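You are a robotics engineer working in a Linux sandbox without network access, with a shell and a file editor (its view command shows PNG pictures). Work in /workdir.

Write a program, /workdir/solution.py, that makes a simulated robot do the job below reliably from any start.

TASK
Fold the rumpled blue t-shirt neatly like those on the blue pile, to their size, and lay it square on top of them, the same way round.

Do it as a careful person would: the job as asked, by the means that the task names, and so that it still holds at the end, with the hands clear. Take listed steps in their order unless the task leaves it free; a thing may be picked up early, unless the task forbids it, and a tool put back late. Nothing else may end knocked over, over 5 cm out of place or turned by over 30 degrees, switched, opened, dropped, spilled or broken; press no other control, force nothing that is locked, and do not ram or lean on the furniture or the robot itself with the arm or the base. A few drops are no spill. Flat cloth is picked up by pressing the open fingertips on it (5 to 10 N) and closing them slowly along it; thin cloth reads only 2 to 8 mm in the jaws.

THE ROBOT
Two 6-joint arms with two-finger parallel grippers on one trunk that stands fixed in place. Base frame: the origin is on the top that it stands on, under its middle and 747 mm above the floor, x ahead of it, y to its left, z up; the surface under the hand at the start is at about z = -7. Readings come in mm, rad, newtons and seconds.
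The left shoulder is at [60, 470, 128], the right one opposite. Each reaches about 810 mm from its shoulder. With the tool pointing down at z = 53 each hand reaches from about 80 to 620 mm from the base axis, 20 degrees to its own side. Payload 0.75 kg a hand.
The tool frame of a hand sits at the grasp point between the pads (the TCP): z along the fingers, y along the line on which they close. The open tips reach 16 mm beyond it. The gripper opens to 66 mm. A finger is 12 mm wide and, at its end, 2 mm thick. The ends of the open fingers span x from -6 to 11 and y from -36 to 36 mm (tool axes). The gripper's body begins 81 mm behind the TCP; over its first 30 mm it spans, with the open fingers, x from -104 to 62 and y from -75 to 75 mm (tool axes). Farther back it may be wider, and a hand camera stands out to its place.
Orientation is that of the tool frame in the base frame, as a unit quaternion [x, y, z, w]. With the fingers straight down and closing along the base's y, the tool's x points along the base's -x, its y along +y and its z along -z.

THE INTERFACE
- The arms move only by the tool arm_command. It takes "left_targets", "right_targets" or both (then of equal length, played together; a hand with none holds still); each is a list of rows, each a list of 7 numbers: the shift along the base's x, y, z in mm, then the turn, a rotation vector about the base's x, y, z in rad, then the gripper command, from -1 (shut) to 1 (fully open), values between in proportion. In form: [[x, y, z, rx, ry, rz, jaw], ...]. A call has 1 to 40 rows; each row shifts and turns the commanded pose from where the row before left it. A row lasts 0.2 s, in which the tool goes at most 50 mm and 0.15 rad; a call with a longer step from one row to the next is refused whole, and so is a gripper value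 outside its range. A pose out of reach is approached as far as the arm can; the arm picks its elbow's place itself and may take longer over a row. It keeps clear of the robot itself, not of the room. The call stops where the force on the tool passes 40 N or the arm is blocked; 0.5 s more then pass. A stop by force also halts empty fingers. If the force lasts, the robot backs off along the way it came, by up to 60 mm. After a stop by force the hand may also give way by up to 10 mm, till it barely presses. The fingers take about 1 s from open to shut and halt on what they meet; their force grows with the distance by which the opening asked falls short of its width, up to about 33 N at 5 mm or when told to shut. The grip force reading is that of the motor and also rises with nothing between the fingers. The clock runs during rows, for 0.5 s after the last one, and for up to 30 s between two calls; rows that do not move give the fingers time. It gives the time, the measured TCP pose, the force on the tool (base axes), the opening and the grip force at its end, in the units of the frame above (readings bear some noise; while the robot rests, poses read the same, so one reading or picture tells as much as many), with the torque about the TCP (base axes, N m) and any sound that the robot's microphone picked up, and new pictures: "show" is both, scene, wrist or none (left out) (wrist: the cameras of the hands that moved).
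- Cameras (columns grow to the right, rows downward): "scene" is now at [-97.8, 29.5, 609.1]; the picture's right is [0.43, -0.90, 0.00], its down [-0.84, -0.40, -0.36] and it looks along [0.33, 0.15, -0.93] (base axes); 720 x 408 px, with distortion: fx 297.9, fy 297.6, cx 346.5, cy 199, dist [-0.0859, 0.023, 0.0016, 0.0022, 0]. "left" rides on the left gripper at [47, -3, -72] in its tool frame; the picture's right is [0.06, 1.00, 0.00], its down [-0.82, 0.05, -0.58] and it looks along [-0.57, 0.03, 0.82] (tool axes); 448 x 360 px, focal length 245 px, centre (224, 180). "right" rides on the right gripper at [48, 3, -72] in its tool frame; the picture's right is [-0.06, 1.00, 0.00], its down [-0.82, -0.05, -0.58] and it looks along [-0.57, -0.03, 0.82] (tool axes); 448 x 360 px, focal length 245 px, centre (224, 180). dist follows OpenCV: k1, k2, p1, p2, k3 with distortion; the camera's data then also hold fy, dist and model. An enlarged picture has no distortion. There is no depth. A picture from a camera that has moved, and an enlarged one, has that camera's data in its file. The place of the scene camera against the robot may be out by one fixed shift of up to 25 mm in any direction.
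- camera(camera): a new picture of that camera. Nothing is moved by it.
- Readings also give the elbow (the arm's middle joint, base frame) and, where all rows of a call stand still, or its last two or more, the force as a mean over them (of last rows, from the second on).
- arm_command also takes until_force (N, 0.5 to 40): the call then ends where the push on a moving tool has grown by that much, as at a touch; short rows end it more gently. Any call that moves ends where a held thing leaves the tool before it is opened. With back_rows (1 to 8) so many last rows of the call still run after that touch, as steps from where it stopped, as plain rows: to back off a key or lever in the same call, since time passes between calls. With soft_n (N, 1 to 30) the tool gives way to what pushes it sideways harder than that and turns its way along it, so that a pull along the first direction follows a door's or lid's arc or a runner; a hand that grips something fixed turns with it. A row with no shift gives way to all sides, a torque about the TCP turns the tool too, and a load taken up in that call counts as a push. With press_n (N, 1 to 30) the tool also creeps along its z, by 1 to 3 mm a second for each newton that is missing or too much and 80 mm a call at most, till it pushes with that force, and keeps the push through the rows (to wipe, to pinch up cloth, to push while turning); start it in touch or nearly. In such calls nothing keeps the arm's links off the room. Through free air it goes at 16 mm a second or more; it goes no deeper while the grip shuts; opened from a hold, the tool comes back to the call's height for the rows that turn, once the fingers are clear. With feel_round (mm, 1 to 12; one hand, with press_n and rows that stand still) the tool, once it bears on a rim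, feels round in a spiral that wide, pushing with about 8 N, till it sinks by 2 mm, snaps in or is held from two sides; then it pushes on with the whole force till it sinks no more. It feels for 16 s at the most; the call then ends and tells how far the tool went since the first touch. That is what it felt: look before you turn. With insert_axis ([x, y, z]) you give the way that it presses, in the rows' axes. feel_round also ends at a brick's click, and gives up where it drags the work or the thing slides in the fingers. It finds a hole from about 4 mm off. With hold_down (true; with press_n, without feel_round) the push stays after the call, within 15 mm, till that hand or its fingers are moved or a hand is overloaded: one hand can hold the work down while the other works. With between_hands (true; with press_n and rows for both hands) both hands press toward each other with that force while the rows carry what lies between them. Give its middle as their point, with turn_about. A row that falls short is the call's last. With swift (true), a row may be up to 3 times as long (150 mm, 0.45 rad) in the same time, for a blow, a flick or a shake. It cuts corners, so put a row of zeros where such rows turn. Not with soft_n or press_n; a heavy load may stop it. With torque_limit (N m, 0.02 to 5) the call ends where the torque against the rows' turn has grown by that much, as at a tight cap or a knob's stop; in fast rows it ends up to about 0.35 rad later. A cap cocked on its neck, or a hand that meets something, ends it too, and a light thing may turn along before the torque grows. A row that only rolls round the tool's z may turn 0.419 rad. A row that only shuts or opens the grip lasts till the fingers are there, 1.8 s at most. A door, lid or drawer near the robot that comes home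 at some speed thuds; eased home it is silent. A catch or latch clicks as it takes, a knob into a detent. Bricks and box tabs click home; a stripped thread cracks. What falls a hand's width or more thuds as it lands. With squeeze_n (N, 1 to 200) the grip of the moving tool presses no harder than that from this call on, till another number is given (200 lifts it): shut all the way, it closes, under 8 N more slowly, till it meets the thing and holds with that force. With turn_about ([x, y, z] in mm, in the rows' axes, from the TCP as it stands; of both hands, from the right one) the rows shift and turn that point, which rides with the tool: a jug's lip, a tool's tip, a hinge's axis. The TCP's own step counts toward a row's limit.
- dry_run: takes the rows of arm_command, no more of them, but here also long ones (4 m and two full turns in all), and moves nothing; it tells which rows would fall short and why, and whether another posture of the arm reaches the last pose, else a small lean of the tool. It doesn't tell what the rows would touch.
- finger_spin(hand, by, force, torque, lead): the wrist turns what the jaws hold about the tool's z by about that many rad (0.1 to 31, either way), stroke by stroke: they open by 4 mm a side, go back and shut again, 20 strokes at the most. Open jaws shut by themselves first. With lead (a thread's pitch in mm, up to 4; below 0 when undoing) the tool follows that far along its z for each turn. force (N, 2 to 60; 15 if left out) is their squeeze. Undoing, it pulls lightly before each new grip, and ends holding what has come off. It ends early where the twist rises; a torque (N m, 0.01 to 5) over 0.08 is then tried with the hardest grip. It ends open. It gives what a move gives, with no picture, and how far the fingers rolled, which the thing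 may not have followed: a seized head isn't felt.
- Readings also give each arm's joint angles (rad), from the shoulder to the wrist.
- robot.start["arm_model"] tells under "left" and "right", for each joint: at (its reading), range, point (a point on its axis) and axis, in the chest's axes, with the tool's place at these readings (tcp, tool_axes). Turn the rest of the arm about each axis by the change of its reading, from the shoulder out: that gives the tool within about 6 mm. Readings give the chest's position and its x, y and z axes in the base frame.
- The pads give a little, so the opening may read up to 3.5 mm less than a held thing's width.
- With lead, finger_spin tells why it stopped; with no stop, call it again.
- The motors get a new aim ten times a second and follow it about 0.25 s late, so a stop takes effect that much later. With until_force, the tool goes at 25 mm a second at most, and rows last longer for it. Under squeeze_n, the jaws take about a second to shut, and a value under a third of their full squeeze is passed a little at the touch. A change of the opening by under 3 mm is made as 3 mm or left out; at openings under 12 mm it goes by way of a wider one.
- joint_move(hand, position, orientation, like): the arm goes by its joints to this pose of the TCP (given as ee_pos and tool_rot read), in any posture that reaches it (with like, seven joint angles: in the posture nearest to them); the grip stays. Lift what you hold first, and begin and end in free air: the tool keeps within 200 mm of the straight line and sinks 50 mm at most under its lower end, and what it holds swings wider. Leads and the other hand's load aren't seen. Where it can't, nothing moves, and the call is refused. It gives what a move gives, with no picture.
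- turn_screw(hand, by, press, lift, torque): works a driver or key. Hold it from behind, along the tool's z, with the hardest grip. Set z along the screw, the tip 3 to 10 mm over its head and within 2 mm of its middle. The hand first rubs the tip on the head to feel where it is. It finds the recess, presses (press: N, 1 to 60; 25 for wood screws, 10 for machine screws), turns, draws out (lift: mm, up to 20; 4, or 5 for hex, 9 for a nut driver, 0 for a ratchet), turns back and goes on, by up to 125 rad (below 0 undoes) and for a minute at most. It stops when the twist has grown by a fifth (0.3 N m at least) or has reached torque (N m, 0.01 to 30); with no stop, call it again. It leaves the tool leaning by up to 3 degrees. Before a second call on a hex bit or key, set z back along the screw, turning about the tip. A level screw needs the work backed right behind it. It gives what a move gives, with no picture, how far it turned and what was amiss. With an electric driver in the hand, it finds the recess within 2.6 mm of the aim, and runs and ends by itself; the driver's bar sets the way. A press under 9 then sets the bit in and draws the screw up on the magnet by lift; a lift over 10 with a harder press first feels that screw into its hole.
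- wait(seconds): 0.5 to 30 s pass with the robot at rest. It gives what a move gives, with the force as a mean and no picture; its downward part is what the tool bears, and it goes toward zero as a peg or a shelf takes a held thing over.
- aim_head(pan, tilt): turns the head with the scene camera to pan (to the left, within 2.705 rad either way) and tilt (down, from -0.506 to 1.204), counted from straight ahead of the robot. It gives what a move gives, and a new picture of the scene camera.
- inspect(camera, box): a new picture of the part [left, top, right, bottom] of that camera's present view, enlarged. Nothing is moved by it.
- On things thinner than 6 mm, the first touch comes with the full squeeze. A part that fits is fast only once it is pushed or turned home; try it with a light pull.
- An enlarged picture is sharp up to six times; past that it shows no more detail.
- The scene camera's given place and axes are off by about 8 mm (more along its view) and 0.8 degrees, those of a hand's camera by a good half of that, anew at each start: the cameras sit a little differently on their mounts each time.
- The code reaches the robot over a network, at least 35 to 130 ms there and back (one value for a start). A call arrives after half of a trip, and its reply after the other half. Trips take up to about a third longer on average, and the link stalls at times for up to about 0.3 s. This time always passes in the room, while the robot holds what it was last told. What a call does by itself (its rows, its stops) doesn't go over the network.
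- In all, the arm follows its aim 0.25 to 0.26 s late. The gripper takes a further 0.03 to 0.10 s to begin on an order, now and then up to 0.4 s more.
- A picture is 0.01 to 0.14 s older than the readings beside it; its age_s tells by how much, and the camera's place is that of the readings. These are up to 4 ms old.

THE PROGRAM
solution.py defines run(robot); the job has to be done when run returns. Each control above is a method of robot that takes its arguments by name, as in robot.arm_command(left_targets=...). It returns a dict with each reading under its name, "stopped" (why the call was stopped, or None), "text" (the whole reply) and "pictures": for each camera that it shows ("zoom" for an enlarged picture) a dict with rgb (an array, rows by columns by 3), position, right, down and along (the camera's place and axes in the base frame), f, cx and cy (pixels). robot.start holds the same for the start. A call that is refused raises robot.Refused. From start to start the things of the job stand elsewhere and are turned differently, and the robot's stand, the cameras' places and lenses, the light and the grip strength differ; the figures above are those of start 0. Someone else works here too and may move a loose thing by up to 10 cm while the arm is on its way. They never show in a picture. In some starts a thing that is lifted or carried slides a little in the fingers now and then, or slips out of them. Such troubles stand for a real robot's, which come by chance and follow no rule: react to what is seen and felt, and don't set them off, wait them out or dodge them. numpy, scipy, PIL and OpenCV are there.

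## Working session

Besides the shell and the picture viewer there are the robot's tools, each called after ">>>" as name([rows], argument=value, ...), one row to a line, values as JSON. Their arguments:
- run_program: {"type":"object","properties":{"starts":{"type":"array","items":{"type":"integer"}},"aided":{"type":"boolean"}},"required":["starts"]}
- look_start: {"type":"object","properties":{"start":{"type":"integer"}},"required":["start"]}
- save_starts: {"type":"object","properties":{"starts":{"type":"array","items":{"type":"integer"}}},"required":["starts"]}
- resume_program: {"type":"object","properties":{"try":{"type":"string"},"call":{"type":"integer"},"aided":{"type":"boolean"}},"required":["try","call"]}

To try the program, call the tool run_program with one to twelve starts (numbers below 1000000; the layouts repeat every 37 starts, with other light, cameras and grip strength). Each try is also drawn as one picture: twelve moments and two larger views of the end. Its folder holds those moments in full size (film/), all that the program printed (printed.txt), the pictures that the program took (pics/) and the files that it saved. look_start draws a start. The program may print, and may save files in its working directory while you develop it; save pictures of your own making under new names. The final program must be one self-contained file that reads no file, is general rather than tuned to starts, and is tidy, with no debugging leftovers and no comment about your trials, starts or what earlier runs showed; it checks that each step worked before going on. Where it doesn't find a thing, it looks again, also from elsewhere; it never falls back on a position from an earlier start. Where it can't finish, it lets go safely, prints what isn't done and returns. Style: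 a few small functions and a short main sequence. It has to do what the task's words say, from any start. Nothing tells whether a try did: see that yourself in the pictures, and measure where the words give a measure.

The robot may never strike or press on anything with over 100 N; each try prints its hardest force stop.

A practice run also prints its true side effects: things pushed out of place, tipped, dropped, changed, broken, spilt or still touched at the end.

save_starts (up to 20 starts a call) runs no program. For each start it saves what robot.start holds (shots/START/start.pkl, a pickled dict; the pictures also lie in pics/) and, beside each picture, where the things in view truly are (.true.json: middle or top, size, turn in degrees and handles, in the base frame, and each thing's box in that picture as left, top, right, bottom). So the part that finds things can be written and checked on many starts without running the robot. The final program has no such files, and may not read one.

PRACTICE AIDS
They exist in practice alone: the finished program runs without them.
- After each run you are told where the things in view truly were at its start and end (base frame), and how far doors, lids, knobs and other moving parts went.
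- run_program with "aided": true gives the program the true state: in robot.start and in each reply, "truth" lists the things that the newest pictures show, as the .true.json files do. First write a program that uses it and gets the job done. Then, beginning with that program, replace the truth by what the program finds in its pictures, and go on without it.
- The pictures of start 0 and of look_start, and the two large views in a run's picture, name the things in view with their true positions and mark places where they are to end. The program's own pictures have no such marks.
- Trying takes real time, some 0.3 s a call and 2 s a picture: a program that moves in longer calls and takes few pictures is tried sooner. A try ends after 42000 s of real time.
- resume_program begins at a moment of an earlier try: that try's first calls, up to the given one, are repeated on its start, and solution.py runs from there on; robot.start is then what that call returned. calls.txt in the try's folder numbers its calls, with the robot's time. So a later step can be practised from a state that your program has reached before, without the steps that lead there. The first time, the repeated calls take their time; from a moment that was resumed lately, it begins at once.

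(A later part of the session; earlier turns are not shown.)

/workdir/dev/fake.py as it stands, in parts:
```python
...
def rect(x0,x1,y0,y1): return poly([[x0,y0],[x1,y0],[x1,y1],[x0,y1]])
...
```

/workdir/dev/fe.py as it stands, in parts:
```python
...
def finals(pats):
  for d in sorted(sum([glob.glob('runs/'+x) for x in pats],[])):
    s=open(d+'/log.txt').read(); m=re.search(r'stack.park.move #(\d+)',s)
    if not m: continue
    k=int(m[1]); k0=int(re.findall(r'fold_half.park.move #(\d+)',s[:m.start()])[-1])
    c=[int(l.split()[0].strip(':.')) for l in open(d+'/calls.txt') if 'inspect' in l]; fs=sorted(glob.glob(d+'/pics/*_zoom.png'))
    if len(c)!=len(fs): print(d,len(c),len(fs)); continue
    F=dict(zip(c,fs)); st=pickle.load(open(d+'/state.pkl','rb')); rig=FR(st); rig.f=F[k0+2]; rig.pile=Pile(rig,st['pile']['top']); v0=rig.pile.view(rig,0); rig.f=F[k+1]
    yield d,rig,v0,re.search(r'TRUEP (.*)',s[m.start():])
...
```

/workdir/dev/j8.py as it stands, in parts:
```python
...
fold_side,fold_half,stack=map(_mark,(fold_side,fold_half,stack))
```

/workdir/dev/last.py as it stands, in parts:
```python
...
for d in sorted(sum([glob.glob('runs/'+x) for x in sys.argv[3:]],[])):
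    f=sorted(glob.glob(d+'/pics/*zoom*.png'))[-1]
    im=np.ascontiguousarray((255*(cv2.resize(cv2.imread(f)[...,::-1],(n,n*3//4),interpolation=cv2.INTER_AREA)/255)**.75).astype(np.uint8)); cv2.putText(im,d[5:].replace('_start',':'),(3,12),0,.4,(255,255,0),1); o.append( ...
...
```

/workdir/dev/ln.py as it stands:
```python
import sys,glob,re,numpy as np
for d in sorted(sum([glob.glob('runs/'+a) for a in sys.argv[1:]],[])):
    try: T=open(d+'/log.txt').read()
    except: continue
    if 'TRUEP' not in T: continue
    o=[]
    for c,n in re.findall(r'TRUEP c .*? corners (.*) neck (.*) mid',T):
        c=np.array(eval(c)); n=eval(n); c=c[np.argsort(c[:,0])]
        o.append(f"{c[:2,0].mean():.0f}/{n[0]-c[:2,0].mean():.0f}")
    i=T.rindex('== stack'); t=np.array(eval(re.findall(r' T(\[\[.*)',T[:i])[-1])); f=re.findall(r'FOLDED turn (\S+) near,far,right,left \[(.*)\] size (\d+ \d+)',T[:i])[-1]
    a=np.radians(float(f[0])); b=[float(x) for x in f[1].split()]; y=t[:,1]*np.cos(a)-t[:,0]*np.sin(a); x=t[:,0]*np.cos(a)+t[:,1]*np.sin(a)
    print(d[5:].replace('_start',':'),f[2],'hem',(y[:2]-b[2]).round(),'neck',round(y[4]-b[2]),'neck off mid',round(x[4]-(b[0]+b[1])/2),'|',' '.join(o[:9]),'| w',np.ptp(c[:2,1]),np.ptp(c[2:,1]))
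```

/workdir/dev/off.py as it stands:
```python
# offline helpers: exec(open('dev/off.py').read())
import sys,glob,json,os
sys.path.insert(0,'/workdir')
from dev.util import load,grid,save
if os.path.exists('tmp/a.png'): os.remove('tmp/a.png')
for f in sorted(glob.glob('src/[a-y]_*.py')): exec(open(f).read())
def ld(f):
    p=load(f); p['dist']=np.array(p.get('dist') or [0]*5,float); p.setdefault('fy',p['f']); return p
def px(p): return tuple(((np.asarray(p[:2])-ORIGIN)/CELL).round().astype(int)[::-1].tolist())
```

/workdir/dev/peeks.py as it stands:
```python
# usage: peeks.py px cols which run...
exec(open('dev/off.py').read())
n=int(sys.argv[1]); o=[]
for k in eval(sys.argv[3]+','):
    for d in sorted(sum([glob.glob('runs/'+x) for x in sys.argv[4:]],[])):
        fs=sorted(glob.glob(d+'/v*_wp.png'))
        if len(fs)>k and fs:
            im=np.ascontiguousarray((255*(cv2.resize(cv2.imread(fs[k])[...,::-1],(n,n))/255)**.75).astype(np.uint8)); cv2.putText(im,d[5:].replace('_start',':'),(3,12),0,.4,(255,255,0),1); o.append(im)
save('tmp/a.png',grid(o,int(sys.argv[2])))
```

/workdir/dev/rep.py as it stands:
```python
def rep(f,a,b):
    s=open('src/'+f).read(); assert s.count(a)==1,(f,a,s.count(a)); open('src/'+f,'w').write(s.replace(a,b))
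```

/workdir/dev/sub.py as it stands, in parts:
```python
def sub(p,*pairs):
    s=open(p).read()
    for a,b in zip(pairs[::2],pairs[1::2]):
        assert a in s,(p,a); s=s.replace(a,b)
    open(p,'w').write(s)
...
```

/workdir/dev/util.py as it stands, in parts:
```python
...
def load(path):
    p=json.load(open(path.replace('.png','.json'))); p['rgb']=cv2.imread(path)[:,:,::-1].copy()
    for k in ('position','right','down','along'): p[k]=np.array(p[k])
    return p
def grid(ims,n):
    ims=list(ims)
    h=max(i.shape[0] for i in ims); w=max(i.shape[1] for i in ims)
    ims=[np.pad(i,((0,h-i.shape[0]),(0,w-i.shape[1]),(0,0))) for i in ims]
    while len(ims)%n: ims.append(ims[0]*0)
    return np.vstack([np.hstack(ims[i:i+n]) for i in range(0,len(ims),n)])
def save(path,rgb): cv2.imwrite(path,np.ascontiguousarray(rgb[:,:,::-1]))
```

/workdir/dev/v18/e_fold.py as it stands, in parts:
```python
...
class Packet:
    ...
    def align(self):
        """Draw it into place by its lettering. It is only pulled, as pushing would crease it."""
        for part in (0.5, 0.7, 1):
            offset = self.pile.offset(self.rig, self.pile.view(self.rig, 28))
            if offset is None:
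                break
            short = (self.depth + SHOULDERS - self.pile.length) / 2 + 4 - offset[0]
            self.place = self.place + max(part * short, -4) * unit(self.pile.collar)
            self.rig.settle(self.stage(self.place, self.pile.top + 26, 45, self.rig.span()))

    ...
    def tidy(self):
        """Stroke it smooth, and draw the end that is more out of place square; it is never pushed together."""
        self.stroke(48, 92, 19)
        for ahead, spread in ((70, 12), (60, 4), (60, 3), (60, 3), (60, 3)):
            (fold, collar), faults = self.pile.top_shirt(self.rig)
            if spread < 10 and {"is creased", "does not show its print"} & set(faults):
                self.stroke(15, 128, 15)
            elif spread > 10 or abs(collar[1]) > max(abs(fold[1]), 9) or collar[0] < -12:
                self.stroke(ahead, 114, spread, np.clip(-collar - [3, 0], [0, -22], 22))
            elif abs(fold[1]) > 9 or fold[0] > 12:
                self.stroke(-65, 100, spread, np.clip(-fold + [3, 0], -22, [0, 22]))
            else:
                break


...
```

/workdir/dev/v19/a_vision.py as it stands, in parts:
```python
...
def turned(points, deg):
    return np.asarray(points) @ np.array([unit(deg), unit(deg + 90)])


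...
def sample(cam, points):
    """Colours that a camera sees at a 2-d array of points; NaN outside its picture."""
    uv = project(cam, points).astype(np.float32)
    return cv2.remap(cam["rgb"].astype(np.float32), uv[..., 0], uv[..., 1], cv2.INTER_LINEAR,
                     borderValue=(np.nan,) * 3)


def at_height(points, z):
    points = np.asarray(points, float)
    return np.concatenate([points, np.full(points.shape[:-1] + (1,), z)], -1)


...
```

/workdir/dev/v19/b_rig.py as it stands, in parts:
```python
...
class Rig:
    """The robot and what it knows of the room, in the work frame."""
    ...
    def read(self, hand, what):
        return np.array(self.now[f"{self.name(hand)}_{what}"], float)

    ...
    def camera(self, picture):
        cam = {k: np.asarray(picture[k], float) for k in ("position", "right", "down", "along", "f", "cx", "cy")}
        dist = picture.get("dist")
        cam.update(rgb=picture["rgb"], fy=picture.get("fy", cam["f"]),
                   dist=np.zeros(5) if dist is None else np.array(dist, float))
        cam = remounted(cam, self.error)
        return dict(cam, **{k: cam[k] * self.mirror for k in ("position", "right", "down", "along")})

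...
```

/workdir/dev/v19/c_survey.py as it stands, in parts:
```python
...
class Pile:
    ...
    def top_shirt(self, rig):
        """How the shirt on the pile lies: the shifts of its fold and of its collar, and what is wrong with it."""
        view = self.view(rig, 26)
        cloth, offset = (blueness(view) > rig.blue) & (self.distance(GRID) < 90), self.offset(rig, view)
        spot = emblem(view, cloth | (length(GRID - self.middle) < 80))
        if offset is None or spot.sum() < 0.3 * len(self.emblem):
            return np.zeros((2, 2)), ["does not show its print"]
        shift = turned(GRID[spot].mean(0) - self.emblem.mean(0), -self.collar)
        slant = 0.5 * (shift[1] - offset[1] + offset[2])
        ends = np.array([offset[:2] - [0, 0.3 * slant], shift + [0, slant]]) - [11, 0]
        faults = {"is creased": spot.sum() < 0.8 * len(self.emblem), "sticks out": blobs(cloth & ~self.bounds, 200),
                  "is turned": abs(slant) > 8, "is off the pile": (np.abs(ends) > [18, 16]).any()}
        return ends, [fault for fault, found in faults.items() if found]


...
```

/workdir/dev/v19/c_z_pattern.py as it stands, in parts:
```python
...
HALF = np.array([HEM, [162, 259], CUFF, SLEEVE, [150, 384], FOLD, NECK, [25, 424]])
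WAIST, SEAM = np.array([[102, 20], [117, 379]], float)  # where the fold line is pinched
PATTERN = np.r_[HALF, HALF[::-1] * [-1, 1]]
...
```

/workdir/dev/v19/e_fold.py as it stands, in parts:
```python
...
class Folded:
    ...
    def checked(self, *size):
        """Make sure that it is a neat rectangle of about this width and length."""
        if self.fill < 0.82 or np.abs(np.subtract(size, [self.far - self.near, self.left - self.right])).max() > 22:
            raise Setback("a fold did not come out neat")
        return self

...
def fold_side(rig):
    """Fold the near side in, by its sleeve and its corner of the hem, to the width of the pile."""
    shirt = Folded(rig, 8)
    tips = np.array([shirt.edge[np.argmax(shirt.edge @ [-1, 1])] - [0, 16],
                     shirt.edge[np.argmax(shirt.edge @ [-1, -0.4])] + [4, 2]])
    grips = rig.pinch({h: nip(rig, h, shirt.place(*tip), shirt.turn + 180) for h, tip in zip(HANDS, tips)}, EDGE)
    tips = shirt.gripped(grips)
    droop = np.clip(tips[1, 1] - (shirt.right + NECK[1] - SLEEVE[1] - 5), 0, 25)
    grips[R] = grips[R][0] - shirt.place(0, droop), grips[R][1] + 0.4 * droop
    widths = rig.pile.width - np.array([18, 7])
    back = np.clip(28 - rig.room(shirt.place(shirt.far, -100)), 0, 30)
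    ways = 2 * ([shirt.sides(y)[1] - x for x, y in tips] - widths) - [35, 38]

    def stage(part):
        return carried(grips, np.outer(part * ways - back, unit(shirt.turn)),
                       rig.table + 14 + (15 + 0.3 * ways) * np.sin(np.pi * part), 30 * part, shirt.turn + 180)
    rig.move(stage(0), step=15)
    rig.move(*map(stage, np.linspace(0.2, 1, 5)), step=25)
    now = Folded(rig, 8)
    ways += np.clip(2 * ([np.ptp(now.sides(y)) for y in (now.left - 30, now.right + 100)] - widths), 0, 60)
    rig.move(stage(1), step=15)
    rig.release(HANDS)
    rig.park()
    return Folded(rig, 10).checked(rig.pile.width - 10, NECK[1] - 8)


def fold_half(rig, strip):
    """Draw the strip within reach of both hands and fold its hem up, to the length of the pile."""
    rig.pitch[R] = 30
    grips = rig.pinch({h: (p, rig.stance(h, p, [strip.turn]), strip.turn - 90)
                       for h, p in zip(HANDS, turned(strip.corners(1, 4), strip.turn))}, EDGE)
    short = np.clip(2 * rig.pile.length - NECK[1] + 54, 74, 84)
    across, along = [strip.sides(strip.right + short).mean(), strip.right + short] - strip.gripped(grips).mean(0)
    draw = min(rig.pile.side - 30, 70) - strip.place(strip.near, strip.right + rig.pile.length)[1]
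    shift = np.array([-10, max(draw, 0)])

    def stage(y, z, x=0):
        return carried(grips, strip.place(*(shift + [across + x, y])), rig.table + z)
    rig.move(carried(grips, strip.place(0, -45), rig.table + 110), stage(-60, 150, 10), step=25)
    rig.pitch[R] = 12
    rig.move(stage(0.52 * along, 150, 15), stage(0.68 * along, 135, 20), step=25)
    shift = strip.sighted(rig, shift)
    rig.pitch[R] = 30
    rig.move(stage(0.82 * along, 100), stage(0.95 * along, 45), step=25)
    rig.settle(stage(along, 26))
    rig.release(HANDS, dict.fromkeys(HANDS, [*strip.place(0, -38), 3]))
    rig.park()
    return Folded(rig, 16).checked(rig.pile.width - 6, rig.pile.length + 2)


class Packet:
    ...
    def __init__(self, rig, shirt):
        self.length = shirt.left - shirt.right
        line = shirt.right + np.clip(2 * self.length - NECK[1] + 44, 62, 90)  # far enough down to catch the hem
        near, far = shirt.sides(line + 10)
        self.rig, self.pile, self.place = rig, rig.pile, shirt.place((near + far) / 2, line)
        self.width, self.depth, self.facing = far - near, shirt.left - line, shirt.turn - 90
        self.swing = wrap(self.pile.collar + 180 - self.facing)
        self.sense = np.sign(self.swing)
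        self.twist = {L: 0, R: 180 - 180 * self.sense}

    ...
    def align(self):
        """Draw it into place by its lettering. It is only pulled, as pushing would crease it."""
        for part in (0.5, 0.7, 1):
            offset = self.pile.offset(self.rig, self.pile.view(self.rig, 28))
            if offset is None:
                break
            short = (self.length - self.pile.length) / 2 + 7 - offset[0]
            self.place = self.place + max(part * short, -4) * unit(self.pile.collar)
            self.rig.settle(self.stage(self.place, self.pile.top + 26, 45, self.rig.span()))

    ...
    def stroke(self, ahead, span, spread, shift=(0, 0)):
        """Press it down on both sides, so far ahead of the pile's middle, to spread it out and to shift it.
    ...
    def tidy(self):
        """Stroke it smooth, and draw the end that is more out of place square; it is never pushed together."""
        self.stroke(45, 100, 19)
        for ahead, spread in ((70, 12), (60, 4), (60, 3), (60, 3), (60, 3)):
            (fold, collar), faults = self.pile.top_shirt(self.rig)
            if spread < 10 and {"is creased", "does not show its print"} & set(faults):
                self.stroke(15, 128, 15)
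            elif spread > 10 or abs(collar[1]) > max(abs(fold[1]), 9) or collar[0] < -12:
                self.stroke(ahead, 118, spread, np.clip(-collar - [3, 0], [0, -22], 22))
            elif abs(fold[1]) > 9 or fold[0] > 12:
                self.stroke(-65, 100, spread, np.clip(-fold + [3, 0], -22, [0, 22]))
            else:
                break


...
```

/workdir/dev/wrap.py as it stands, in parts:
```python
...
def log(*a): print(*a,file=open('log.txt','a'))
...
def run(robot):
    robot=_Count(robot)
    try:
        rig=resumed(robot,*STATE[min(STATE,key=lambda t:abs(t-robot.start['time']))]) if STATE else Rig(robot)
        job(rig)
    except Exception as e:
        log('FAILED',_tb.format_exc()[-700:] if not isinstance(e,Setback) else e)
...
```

>>> run_program(starts=[297,299,300,302,303,306,308,314,315,320,331,332], aided=true)

```text
start 297: the program ran to its end; ended at 312 s after 153 calls; force stops 0; side effects: none; picture: runs/068_start297/film.png
truly, at the start (base frame, mm): rumpled blue t-shirt middle [289.0, -128.0, 16.0], its own corners (two of the hem, then the upper outer ends) [[274.0, -117.0, -9.0], [291.0, -182.0, -8.0], [302.0, -222.0, -4.0], [246.0, -39.0, -9.0]], the middle of its top edge [258.0, -239.0, -8.0], 24% lying open; folded blue t-shirt middle [255.0, 279.0, 42.0], turned 90.0 degrees; folded blue t-shirt middle [242.0, 280.0, 21.0], turned 92.0 degrees; folded blue t-shirt middle [251.0, 277.0, 0.0], turned 89.0 degrees
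truly, at the end (base frame, mm): rumpled blue t-shirt middle [251.0, 276.0, 67.0], its own corners (two of the hem, then the upper outer ends) [[173.0, 254.0, 62.0], [187.0, 284.0, 59.0], [211.0, 236.0, 71.0], [204.0, 320.0, 64.0]], the middle of its top edge [162.0, 265.0, 54.0], 26% lying open; folded blue t-shirt middle [254.0, 276.0, 42.0], turned 92.0 degrees; folded blue t-shirt middle [241.0, 276.0, 21.0], turned 93.0 degrees; folded blue t-shirt middle [249.0, 273.0, 0.0], turned 90.0 degrees

start 299: the program ran to its end; ended at 306 s after 146 calls; force stops 0; side effects: none; picture: runs/068_start299/film.png
truly, at the start (base frame, mm): rumpled blue t-shirt middle [228.0, -202.0, 16.0], its own corners (two of the hem, then the upper outer ends) [[209.0, -200.0, -8.0], [257.0, -247.0, -8.0], [288.0, -276.0, -4.0], [145.0, -148.0, -9.0]], the middle of its top edge [259.0, -313.0, -8.0], 24% lying open; folded blue t-shirt middle [239.0, 218.0, 43.0], turned 91.0 degrees; folded blue t-shirt middle [226.0, 218.0, 21.0], turned 92.0 degrees; folded blue t-shirt middle [235.0, 215.0, 1.0], turned 89.0 degrees
truly, at the end (base frame, mm): rumpled blue t-shirt middle [233.0, 206.0, 67.0], its own corners (two of the hem, then the upper outer ends) [[155.0, 191.0, 62.0], [151.0, 219.0, 61.0], [205.0, 160.0, 69.0], [199.0, 262.0, 63.0]], the middle of its top edge [128.0, 194.0, 54.0], 26% lying open; folded blue t-shirt middle [238.0, 212.0, 43.0], turned 88.0 degrees; folded blue t-shirt middle [228.0, 216.0, 21.0], turned 90.0 degrees; folded blue t-shirt middle [235.0, 215.0, 1.0], turned 89.0 degrees

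start 300: the program ran to its end; ended at 522 s after 275 calls; force stops 0; side effects: none; picture: runs/068_start300/film.png
truly, at the start (base frame, mm): rumpled blue t-shirt middle [179.0, 192.0, 20.0], its own corners (two of the hem, then the upper outer ends) [[197.0, 185.0, -4.0], [165.0, 243.0, -4.0], [145.0, 280.0, 0.0], [242.0, 116.0, -5.0]], the middle of its top edge [183.0, 307.0, -4.0], 24% lying open; folded blue t-shirt middle [138.0, -195.0, 46.0], turned -94.0 degrees; folded blue t-shirt middle [151.0, -197.0, 25.0], turned -93.0 degrees; folded blue t-shirt middle [142.0, -193.0, 4.0], turned -96.0 degrees
truly, at the end (base frame, mm): rumpled blue t-shirt middle [126.0, -209.0, 69.0], its own corners (two of the hem, then the upper outer ends) [[212.0, -137.0, 58.0], [203.0, -218.0, 65.0], [142.0, -187.0, 61.0], [150.0, -225.0, 80.0]], the middle of its top edge [235.0, -193.0, 58.0], 28% lying open; folded blue t-shirt middle [138.0, -200.0, 46.0], turned -94.0 degrees; folded blue t-shirt middle [151.0, -201.0, 25.0], turned -93.0 degrees; folded blue t-shirt middle [142.0, -197.0, 4.0], turned -96.0 degrees

start 302: the program ran to its end; ended at 559 s after 298 calls; force stops 1, the hardest at 53 N; side effects: none; picture: runs/068_start302/film.png
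truly, at the start (base frame, mm): rumpled blue t-shirt middle [147.0, -170.0, 18.0], its own corners (two of the hem, then the upper outer ends) [[128.0, -168.0, -6.0], [176.0, -215.0, -6.0], [206.0, -244.0, -2.0], [64.0, -116.0, -7.0]], the middle of its top edge [177.0, -281.0, -6.0], 24% lying open; folded blue t-shirt middle [137.0, 192.0, 44.0], turned 92.0 degrees; folded blue t-shirt middle [124.0, 193.0, 23.0], turned 93.0 degrees; folded blue t-shirt middle [133.0, 190.0, 2.0], turned 91.0 degrees
truly, at the end (base frame, mm): rumpled blue t-shirt middle [268.0, -95.0, -1.0], its own corners (two of the hem, then the upper outer ends) [[188.0, 45.0, -6.0], [355.0, 161.0, 3.0], [154.0, -94.0, 3.0], [164.0, -301.0, 6.0]], the middle of its top edge [329.0, -258.0, 1.0], 58% lying open; folded blue t-shirt middle [137.0, 192.0, 44.0], turned 92.0 degrees; folded blue t-shirt middle [124.0, 193.0, 23.0], turned 93.0 degrees; folded blue t-shirt middle [133.0, 190.0, 2.0], turned 91.0 degrees

start 303: the program ran to its end; ended at 756 s after 393 calls; force stops 0; side effects: none; picture: runs/068_start303/film.png
truly, at the start (base frame, mm): rumpled blue t-shirt middle [182.0, 146.0, 22.0], its own corners (two of the hem, then the upper outer ends) [[199.0, 138.0, -3.0], [171.0, 198.0, -3.0], [152.0, 236.0, 1.0], [242.0, 67.0, -3.0]], the middle of its top edge [192.0, 261.0, -2.0], 24% lying open; folded blue t-shirt middle [121.0, -224.0, 48.0], turned -96.0 degrees; folded blue t-shirt middle [134.0, -226.0, 27.0], turned -95.0 degrees; folded blue t-shirt middle [125.0, -222.0, 6.0], turned -97.0 degrees
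truly, at the end (base frame, mm): rumpled blue t-shirt middle [109.0, -210.0, 70.0], its own corners (two of the hem, then the upper outer ends) [[202.0, -177.0, 66.0], [181.0, -249.0, 66.0], [143.0, -177.0, 67.0], [157.0, -237.0, 76.0]], the middle of its top edge [220.0, -225.0, 67.0], 28% lying open; folded blue t-shirt middle [121.0, -225.0, 48.0], turned -95.0 degrees; folded blue t-shirt middle [134.0, -226.0, 27.0], turned -95.0 degrees; folded blue t-shirt middle [125.0, -222.0, 6.0], turned -97.0 degrees

start 306: the program ran to its end; ended at 293 s after 157 calls; force stops 0; side effects: none; picture: runs/068_start306/film.png
truly, at the start (base frame, mm): rumpled blue t-shirt middle [165.0, -198.0, 20.0], its own corners (two of the hem, then the upper outer ends) [[148.0, -190.0, -5.0], [177.0, -251.0, -5.0], [196.0, -288.0, -1.0], [106.0, -119.0, -5.0]], the middle of its top edge [155.0, -313.0, -4.0], 24% lying open; folded blue t-shirt middle [198.0, 261.0, 46.0], turned 90.0 degrees; folded blue t-shirt middle [185.0, 262.0, 25.0], turned 91.0 degrees; folded blue t-shirt middle [193.0, 259.0, 4.0], turned 89.0 degrees
truly, at the end (base frame, mm): rumpled blue t-shirt middle [195.0, 262.0, 68.0], its own corners (two of the hem, then the upper outer ends) [[101.0, 229.0, 67.0], [128.0, 293.0, 62.0], [153.0, 230.0, 77.0], [162.0, 305.0, 66.0]], the middle of its top edge [83.0, 239.0, 61.0], 27% lying open; folded blue t-shirt middle [197.0, 261.0, 46.0], turned 90.0 degrees; folded blue t-shirt middle [184.0, 262.0, 25.0], turned 91.0 degrees; folded blue t-shirt middle [193.0, 259.0, 4.0], turned 89.0 degrees

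start 308: the program ran to its end; ended at 283 s after 146 calls; force stops 0; side effects: none; picture: runs/068_start308/film.png
truly, at the start (base frame, mm): rumpled blue t-shirt middle [153.0, -241.0, 20.0], its own corners (two of the hem, then the upper outer ends) [[135.0, -235.0, -4.0], [170.0, -292.0, -4.0], [192.0, -327.0, 0.0], [85.0, -169.0, -4.0]], the middle of its top edge [155.0, -356.0, -4.0], 24% lying open; folded blue t-shirt middle [155.0, 195.0, 47.0], turned 84.0 degrees
truly, at the end (base frame, mm): rumpled blue t-shirt middle [167.0, 177.0, 70.0], its own corners (two of the hem, then the upper outer ends) [[78.0, 152.0, 68.0], [101.0, 234.0, 62.0], [139.0, 136.0, 77.0], [149.0, 200.0, 62.0]], the middle of its top edge [77.0, 180.0, 59.0], 28% lying open; folded blue t-shirt middle [142.0, 197.0, 25.0], turned 84.0 degrees; folded blue t-shirt middle [149.0, 177.0, 47.0], turned 84.0 degrees; folded blue t-shirt middle [150.0, 193.0, 5.0], turned 82.0 degrees

start 314: the program ran to its end; ended at 533 s after 294 calls; force stops 0; side effects: none; picture: runs/068_start314/film.png
truly, at the start (base frame, mm): rumpled blue t-shirt middle [36.0, -176.0, 18.0], its own corners (two of the hem, then the upper outer ends) [[18.0, -172.0, -6.0], [59.0, -224.0, -6.0], [85.0, -257.0, -2.0], [-39.0, -112.0, -7.0]], the middle of its top edge [51.0, -290.0, -6.0], 24% lying open
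truly, at the end (base frame, mm): rumpled blue t-shirt middle [200.0, -52.0, 1.0], its own corners (two of the hem, then the upper outer ends) [[146.0, -114.0, -2.0], [284.0, -267.0, 16.0], [113.0, -161.0, -7.0], [210.0, 178.0, -1.0]], the middle of its top edge [81.0, 73.0, -3.0], 52% lying open; folded blue t-shirt middle [4.0, 222.0, 44.0], turned 96.0 degrees

start 315: the program ran to its end; ended at 632 s after 322 calls; force stops 0; side effects: none; picture: runs/068_start315/film.png
truly, at the start (base frame, mm): rumpled blue t-shirt middle [58.0, -216.0, 24.0], its own corners (two of the hem, then the upper outer ends) [[39.0, -213.0, -1.0], [84.0, -262.0, -1.0], [113.0, -293.0, 3.0], [-22.0, -157.0, -1.0]], the middle of its top edge [82.0, -328.0, 0.0], 24% lying open
truly, at the end (base frame, mm): rumpled blue t-shirt middle [224.0, -166.0, 0.0], its own corners (two of the hem, then the upper outer ends) [[61.0, 23.0, 1.0], [248.0, 65.0, 3.0], [193.0, -276.0, 11.0], [85.0, -285.0, 6.0]], the middle of its top edge [301.0, -355.0, 2.0], 65% lying open

start 320: the program ran to its end; ended at 383 s after 211 calls; force stops 0; side effects: none; picture: runs/068_start320/film.png
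truly, at the start (base frame, mm): rumpled blue t-shirt middle [130.0, 190.0, 21.0], its own corners (two of the hem, then the upper outer ends) [[148.0, 186.0, -3.0], [107.0, 239.0, -3.0], [81.0, 272.0, 1.0], [205.0, 126.0, -4.0]], the middle of its top edge [114.0, 304.0, -3.0], 24% lying open; folded blue t-shirt middle [123.0, -234.0, 48.0], turned -88.0 degrees; folded blue t-shirt middle [136.0, -235.0, 26.0], turned -87.0 degrees; folded blue t-shirt middle [128.0, -231.0, 6.0], turned -90.0 degrees
truly, at the end (base frame, mm): rumpled blue t-shirt middle [114.0, -221.0, 72.0], its own corners (two of the hem, then the upper outer ends) [[198.0, -161.0, 60.0], [175.0, -241.0, 79.0], [146.0, -178.0, 67.0], [166.0, -245.0, 87.0]], the middle of its top edge [215.0, -231.0, 60.0], 26% lying open; folded blue t-shirt middle [126.0, -230.0, 48.0], turned -87.0 degrees; folded blue t-shirt middle [139.0, -229.0, 26.0], turned -86.0 degrees; folded blue t-shirt middle [130.0, -226.0, 6.0], turned -89.0 degrees

start 331: the program ran to its end; ended at 308 s after 159 calls; force stops 0; side effects: none; picture: runs/068_start331/film.png
truly, at the start (base frame, mm): rumpled blue t-shirt middle [107.0, -203.0, 17.0], its own corners (two of the hem, then the upper outer ends) [[89.0, -198.0, -7.0], [126.0, -253.0, -7.0], [150.0, -288.0, -3.0], [36.0, -134.0, -8.0]], the middle of its top edge [114.0, -318.0, -7.0], 24% lying open; folded blue t-shirt middle [107.0, 232.0, 43.0], turned 96.0 degrees; folded blue t-shirt middle [94.0, 232.0, 22.0], turned 97.0 degrees; folded blue t-shirt middle [103.0, 230.0, 1.0], turned 94.0 degrees
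truly, at the end (base frame, mm): rumpled blue t-shirt middle [126.0, 221.0, 66.0], its own corners (two of the hem, then the upper outer ends) [[51.0, 150.0, 59.0], [66.0, 225.0, 60.0], [89.0, 187.0, 70.0], [110.0, 235.0, 58.0]], the middle of its top edge [29.0, 182.0, 58.0], 28% lying open; folded blue t-shirt middle [107.0, 233.0, 43.0], turned 96.0 degrees; folded blue t-shirt middle [94.0, 233.0, 22.0], turned 97.0 degrees; folded blue t-shirt middle [103.0, 230.0, 1.0], turned 94.0 degrees

start 332: the program ran to its end; ended at 282 s after 147 calls; force stops 0; side effects: none; picture: runs/068_start332/film.png
truly, at the start (base frame, mm): rumpled blue t-shirt middle [262.0, -180.0, 23.0], its own corners (two of the hem, then the upper outer ends) [[248.0, -167.0, -2.0], [257.0, -233.0, -2.0], [263.0, -275.0, 2.0], [230.0, -87.0, -2.0]], the middle of its top edge [218.0, -286.0, -1.0], 24% lying open; folded blue t-shirt middle [210.0, 226.0, 49.0], turned 89.0 degrees; folded blue t-shirt middle [197.0, 227.0, 28.0], turned 90.0 degrees; folded blue t-shirt middle [205.0, 223.0, 7.0], turned 87.0 degrees
truly, at the end (base frame, mm): rumpled blue t-shirt middle [220.0, 223.0, 74.0], its own corners (two of the hem, then the upper outer ends) [[152.0, 206.0, 70.0], [163.0, 291.0, 61.0], [176.0, 200.0, 83.0], [208.0, 250.0, 64.0]], the middle of its top edge [101.0, 214.0, 62.0], 28% lying open; folded blue t-shirt middle [206.0, 228.0, 49.0], turned 84.0 degrees; folded blue t-shirt middle [196.0, 227.0, 28.0], turned 90.0 degrees; folded blue t-shirt middle [205.0, 223.0, 7.0], turned 87.0 degrees
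```

```bash
cd /workdir; python3 dev/brief.py '068_*' | cut -c1-800; python3 dev/ln.py '068_*'; python3 dev/peeks.py 170 9 0,-1 '068_*'
```

```text
068:297 E476 .98F .96T .97T .98 [170 429 0.91] [173 231 0.91] PM140 tidy.stroke.shift [-1 -3 0 2] [[4,-6],[-1,2]]n4 [[4,-7],[1,6]]n8 [[4,-7],[1,6]]n8 [15 -5 4] emblem 0.82 [12 1] out 112.0 c [3,0] neck [92,8] mid/top 15.0 41.0 #152 t311 DONE;
068:299 PM10 survey.park.move [-1 -6 0 -3] E464 .97F .97T .97T .97 [168 426 0.89] [167 225 0.9] [[8,-5],[8,-5]]n16 [[8,-4],[11,2]]n22 [[8,-3],[11,1]]n22 [19 -3 0] emblem 0.9 [22 -0] out 0.0 c [5,6] neck [109,22] mid/top 14.0 38.0 #145 t306 DONE;
068:300 ME640 .83x .95x PM69 pinch.press.settle [ 0 -3 0 0] .91x .97x .79x .96F .94T .94 [176 419 0.89] [192 226 0.84] [[-2,10],[-5,-26]]n-32 [[-2,12],[-4,-16]]n-27 [[-2,11],[-2,-8]]n-19 [[-5,1],[-8,-16]]n-23 [[-2,4],[-3,-5]]n-14 [[-2,4],[-3,-5]]n-14 [ 9 2 -10] emblem 0.95 [8 1] out 4.0 c [-11,10] neck [96,-14] mid/top 13.0 39.0 #274 t522 DONE;
068:302 E368 .97F .97T .96T .97 [192 422 0.85] [194 236 0.89] [[1,-24],[-12,-39]]n-36 [[11,-23],[7,-17]]n-16 [ 22 -22 8] emblem 0.73 [ 18 -22] out 172.0 c [-6,-18] neck [102,-16] mid/top 15.0 39.0 #174 t330 SETBACK the folded shirt is creased; .87x .94x .92x STOP#294 stopped in row 1 (right hand): [ 6 -29 4] emblem 0.81 [ 6 -31] out 2228.0 c [-6,-18] neck [102,-16] mid/top 15.0 39.0 #295 t552 SETBACK the shirt does not lie open;
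068:303 ME632 .84x .96F .96T .96 [195 429 0.87] 213 226 0.87 #127 t260 SETBACK a fold did not come out neat; .94x .81x .97x .98x .95F .96T .98T .98 [184 426 0.92] [189 230 0.91] [[-5,-17],[-8,-6]]n-11 [[-3,-14],[-4,-9]]n-11 [[-7,-10],[-7,-4]]n-11 [[-7,-13],[-7,-1]]n-11 [[-7,-11],[-7,0]]n-10 [[-6,-8],[-7,0]]n-9 [ 5 -8 2] emblem 0.97 [ 4 -3] out 0.0 c [-13,-14] neck [99,-9] mid/top 12.0 32.0 #392 t756 DONE;
068:306 E428 .97F .96T .96T .98 [176 424 0.89] [181 226 0.91] [[6,-10],[2,-8]]n11 [[13,-7],[11,2]]n23 [[11,0],[8,3]]n22 [[11,0],[8,2]]n22 [22 0 2] emblem 0.88 [19 1] out 8.0 c [2,-1] neck [114,22] mid/top 12.0 29.0 #156 t293 DONE;
068:308 E360 .96F .95T .97T .95 [179 428 0.93] [182 232 0.88] PM124 stack.let_go [ -3 -10 0 0] PM125 stack.let_go [-2 -8 -1 0] [[0,2],[-2,9]]n5 [[0,2],[-1,6]]n5 [[0,2],[-1,7]]n5 [11 2 0] emblem 0.86 [10 5] out 0.0 c [-18,-2] neck [72,5] mid/top 13.0 35.0 #145 t282 DONE;
068:314 E252 .98x .97x .83x .92x .95x .61x .94x #203 t375 SETBACK the shirt is not in sight; .9x .91x STOP#276 stopped in row 7 (right hand): #291 t526 SETBACK the fingers did not catch the cloth;
068:315 E308 .89F #58 t103 SETBACK the fingers did not catch the cloth; .96x .87x #117 t210 SETBACK the shirt is not in sight; .93F .94T .94T .91x .94x #191 t366 SETBACK the shirt is not in sight; .94x #229 t438 SETBACK the shirt is not in sight; .96x .95F .93T .97 234 436 0.81 #319 t626 SETBACK an arm did not get to its place;
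068:320 ME608 .75x .97F .97T .97 [173 429 0.92] [177 232 0.91] PM149 stack.let_go [ 3 4 -1 1] [[4,6],[5,-16]]n4 [[4,6],[5,-15]]n2 [[4,6],[5,-14]]n4 [[4,5],[5,-12]]n5 [[4,5],[5,-12]]n6 [[4,5],[5,-12]]n6 [15 3 -6] emblem 0.96 [16 -5] out 76.0 c [-12,-10] neck [89,6] mid/top 14.0 38.0 #210 t383 DONE;
068:331 E356 .94F .97T .96T .96 [188 426 0.87] [188 232 0.9] [[-3,-22],[-8,-3]]n36 [[1,-21],[-3,5]]n41 [[2,-1],[-4,8]]n43 [[2,-1],[-4,8]]n43 [13 1 6] emblem 0.93 [7 4] out 0.0 c [-18,14] neck [83,43] mid/top 13.0 35.0 #158 t308 DONE;
068:332 E432 .96F .96T .96T .96 [178 418 0.9] [180 232 0.89] PM118 stack.lay.settle [-3 2 0 -5] [[2,-3],[-2,-7]]n9 [[6,1],[4,-5]]n25 [[6,-1],[4,-4]]n25 [17 -2 -6] emblem 0.96 [15 -2] out 4.0 c [-14,4] neck [103,25] mid/top 15.0 45.0 #146 t282 DONE;
068:297 173 231 hem [51. 58.] neck 7 neck off mid -22 | -124/178 -108/180 -100/180 -95/184 -95/187 -95/187 | w 165 162
068:299 167 225 hem [54. 36.] neck 9 neck off mid -19 | -127/176 -110/179 -103/179 -92/194 -92/201 -92/201 | w 162 163
068:300 192 226 hem [63. 49.] neck 12 neck off mid -4 | -107/182 -102/182 -98/185 -100/192 -100/193 -100/196 -100/194 -101/197 -101/197 | w 172 186
068:302 194 236 hem [96. 49.] neck 7 neck off mid -14 | -118/132 -106/132 -98/130 -98/176 -96/198 -96/198 | w 195 190
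068:303 189 230 hem [54. 55.] neck 13 neck off mid -10 | -127/195 -113/195 -104/194 -106/200 -106/205 -107/205 -107/205 -108/206 -107/206 | w 187 197
068:306 181 226 hem [32. 62.] neck 8 neck off mid -21 | -128/180 -114/182 -104/180 -94/192 -94/208 -96/210 -96/210 | w 175 182
068:308 182 232 hem [42. 63.] neck 11 neck off mid -11 | -128/168 -114/170 -112/170 -109/181 -110/182 -110/182 | w 179 160
068:320 177 232 hem [45. 74.] neck 6 neck off mid -16 | -127/182 -120/184 -109/189 -107/193 -107/195 -107/195 -107/195 -106/196 -106/196 | w 172 141
068:331 188 232 hem [38. 67.] neck 8 neck off mid -19 | -124/182 -116/183 -114/182 -110/187 -110/192 -112/196 -112/196 | w 185 174
068:332 180 232 hem [69. 53.] neck 8 neck off mid -23 | -127/191 -116/192 -105/192 -107/198 -106/210 -106/210 | w 181 173
```

View /workdir/tmp/a.png

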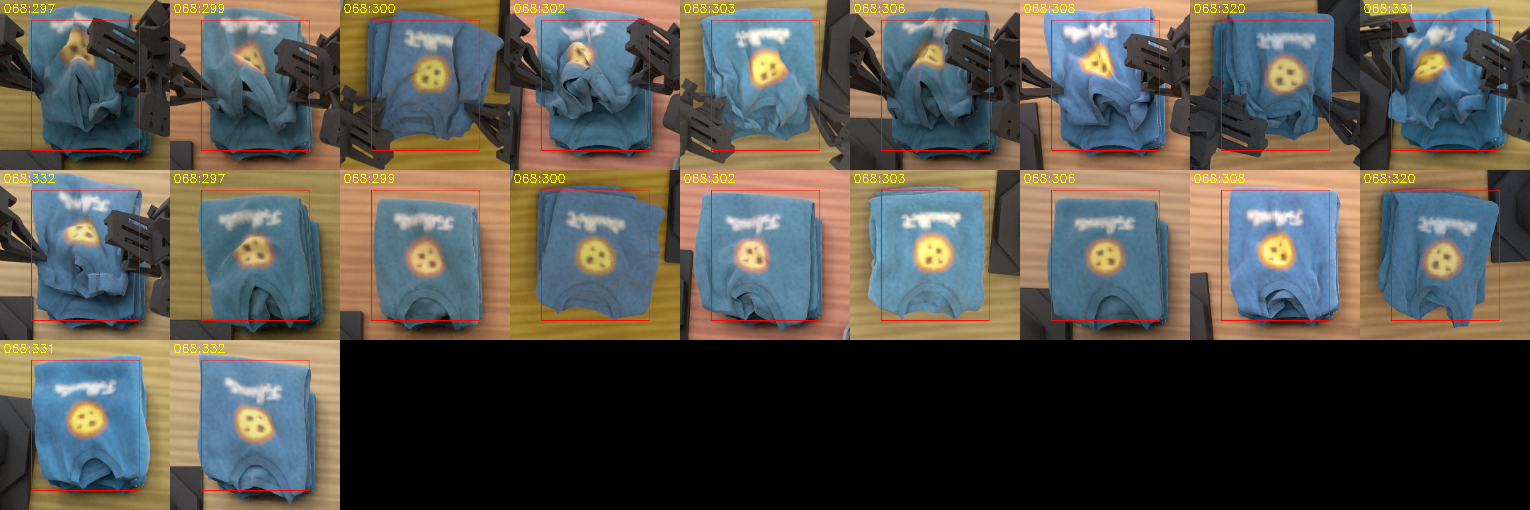

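```bash
cd /workdir && cat dev/off.py; cat > dev/rect.py <<'E'
# usage: rect.py px cols run... -> last zoom picture rectified at pile top + 12, true pile outline drawn
exec(open('dev/off.py').read())
import pickle,json
n=int(sys.argv[1]); o=[]
for d in sorted(sum([glob.glob('runs/'+x) for x in sys.argv[3:]],[])):
    if 'DONE' not in open(d+'/log.txt').read(): continue
    f=sorted(glob.glob(d+'/pics/*zoom*.png'))[-1]; st=pickle.load(open(d+'/state.pkl','rb')); P=st['pile']
    r=Rig.__new__(Rig); r.error=st['error']; r.mirror=st['mirror']; c=json.load(open(f[:-3]+'json')); c['rgb']=cv2.imread(f)[...,::-1]; cam=r.camera(c)
    t=np.linspace(-150,150,n); g=at_height(P['middle']+turned(np.stack(np.meshgrid(t,t,indexing='ij'),-1),P['collar']),P['top']+14)
    im=np.ascontiguousarray((255*(np.nan_to_num(sample(cam,g))/255)**.75).astype(np.uint8)); q=lambda v:int((v+150)/300*n)
    for a in (-114.5,114.5):
        for b in(-94.5,94.5): cv2.drawMarker(im,(q(b),q(a)),(255,0,0),0,int(50*n/300))
    cv2.putText(im,d[5:].replace('_start',':'),(3,12),0,.4,(255,255,0),1); o.append(im)
save('tmp/a.png',grid(o,int(sys.argv[2])))
E
python3 dev/rect.py 300 5 '068_*' '067_*'
```

```text
# offline helpers: exec(open('dev/off.py').read())
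import sys,glob,json,os
sys.path.insert(0,'/workdir')
from dev.util import load,grid,save
if os.path.exists('tmp/a.png'): os.remove('tmp/a.png')
for f in sorted(glob.glob('src/[a-y]_*.py')): exec(open(f).read())
def ld(f):
    p=load(f); p['dist']=np.array(p.get('dist') or [0]*5,float); p.setdefault('fy',p['f']); return p
def px(p): return tuple(((np.asarray(p[:2])-ORIGIN)/CELL).round().astype(int)[::-1].tolist())
```

View /workdir/tmp/a.png

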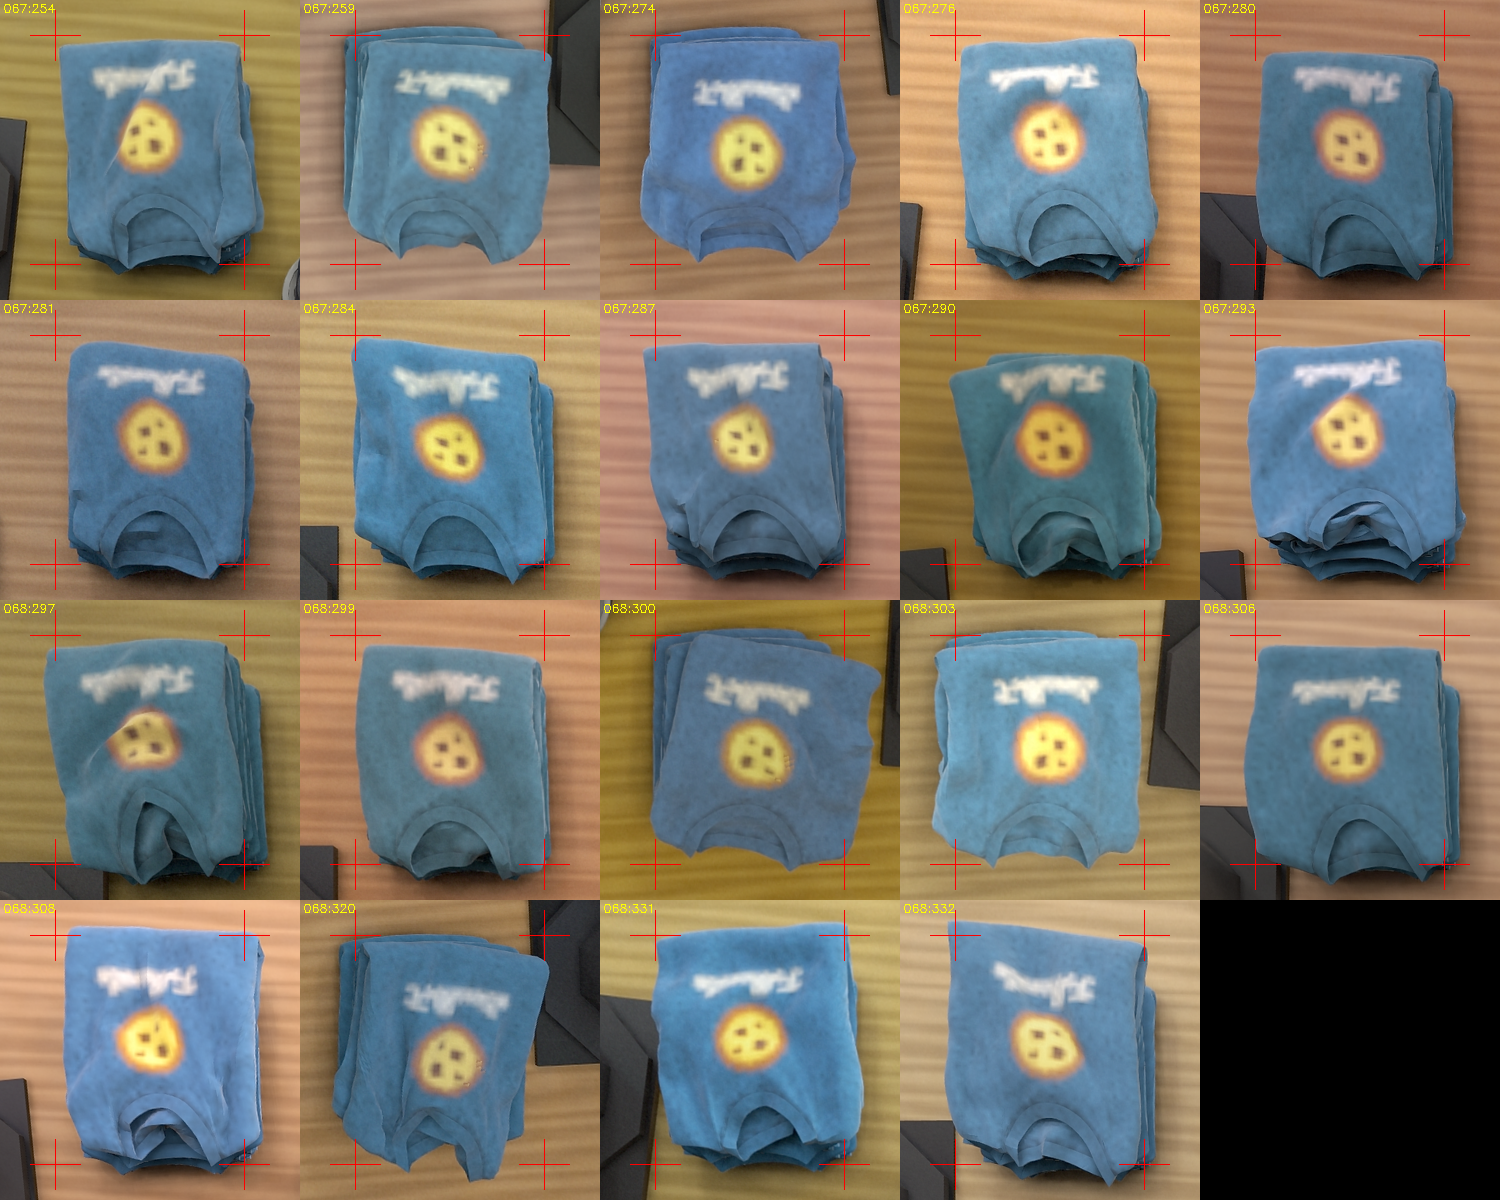

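```bash
cd /workdir && cat > tmp/ed.py <<'E'
exec(open('dev/sub.py').read()); exec(open('dev/rep.py').read())
rep('c_z_pattern.py','[[102, 20], [117, 379]]','[[100, 20], [115, 379]]')
rep('e_fold.py','np.array([18, 7])','np.array([22, 11])')
rep('e_fold.py','rig.pile.width - 10,','rig.pile.width - 14,')
rep('e_fold.py','+ 54, 74, 84)','+ 36, 58, 66)')
rep('e_fold.py','checked(rig.pile.width - 6, rig.pile.length + 2)','checked(rig.pile.width - 10, rig.pile.length)')
rep('e_fold.py','NECK[1] + 44, 62, 90)','NECK[1] + 34, 62, 90)')
rep('e_fold.py','/ 2 + 7 - offset','/ 2 + 4 - offset')
rep('e_fold.py','self.stroke(45, 100, 19)','self.stroke(48, 94, 19)')
rep('e_fold.py','self.stroke(ahead, 118,','self.stroke(ahead, 114,')
rep('c_survey.py',' - [11, 0]',' - [7, 0]')
E
python3 tmp/ed.py; grep -B3 "SETBACK" runs/068_start315/log.txt | sed 's/ T\[\[.*//; s/ r[0-9]* / /' | cut -c1-140;  python3 dev/seq.py 6 0.55 068_start315:0:330
```

```text
open_out.pinch.ease #56 t100.4  |r [132,-100,1] h44 t3 F[-1,-2,18] g55.2 
open_out.pinch.grip #57 t101.8  |r [130,-98,1] h44 t3 F[-3,0,9] g0.0 
open_out.pinch.shift #58 t102.8  |r [134,-106,54] h43 t0 F[0,2,-5] g13.9 
SETBACK the fingers did not catch the cloth
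--
open_out.change_hold.shift #115 t207.0  |l [263,139,15] h-79 t31 F[-7,6,2] g3.7 
change_hold.release.grip #116 t208.2  |l [263,138,14] h-78 t31 F[-8,8,0] g25.7 
change_hold.release.move #117 t209.6  |l [284,144,90] h-79 t2 F[1,-1,-4] g25.7 
SETBACK the shirt is not in sight
--
open_out.change_hold.shift #189 t363.8  |l [262,139,14] h-79 t31 F[-7,6,0] g3.7 
change_hold.release.grip #190 t365.1  |r [351,-305,6] h100 t30 F[-6,-2,0] g26.4 
change_hold.release.move #191 t366.4  |r [377,-302,84] h100 t2 F[9,4,0] g26.4 
SETBACK the shirt is not in sight
--
open_out.change_hold.shift #227 t435.2  |l [265,138,14] h-78 t31 F[-8,8,1] g2.5 
change_hold.release.grip #228 t436.3  |r [348,-299,5] h101 t30 F[-9,-3,2] g26.0 
change_hold.release.move #229 t437.7  |r [373,-294,83] h101 t2 F[8,5,0] g26.0 
SETBACK the shirt is not in sight
--
SHORT 318 5 ["the arm would meet the robot's body; short by 9.0"]
pinch.press.settle #319 t625.7  |l [66,11,69] h-110 t4 F[-1,-4,4] g40.3 |r [79,-274,37] h90 t4 F[-2,0,5] g40.6 
SHORT 319 4 ["the arm would meet the robot's body; short by 16.0"]
SETBACK an arm did not get to its place
```

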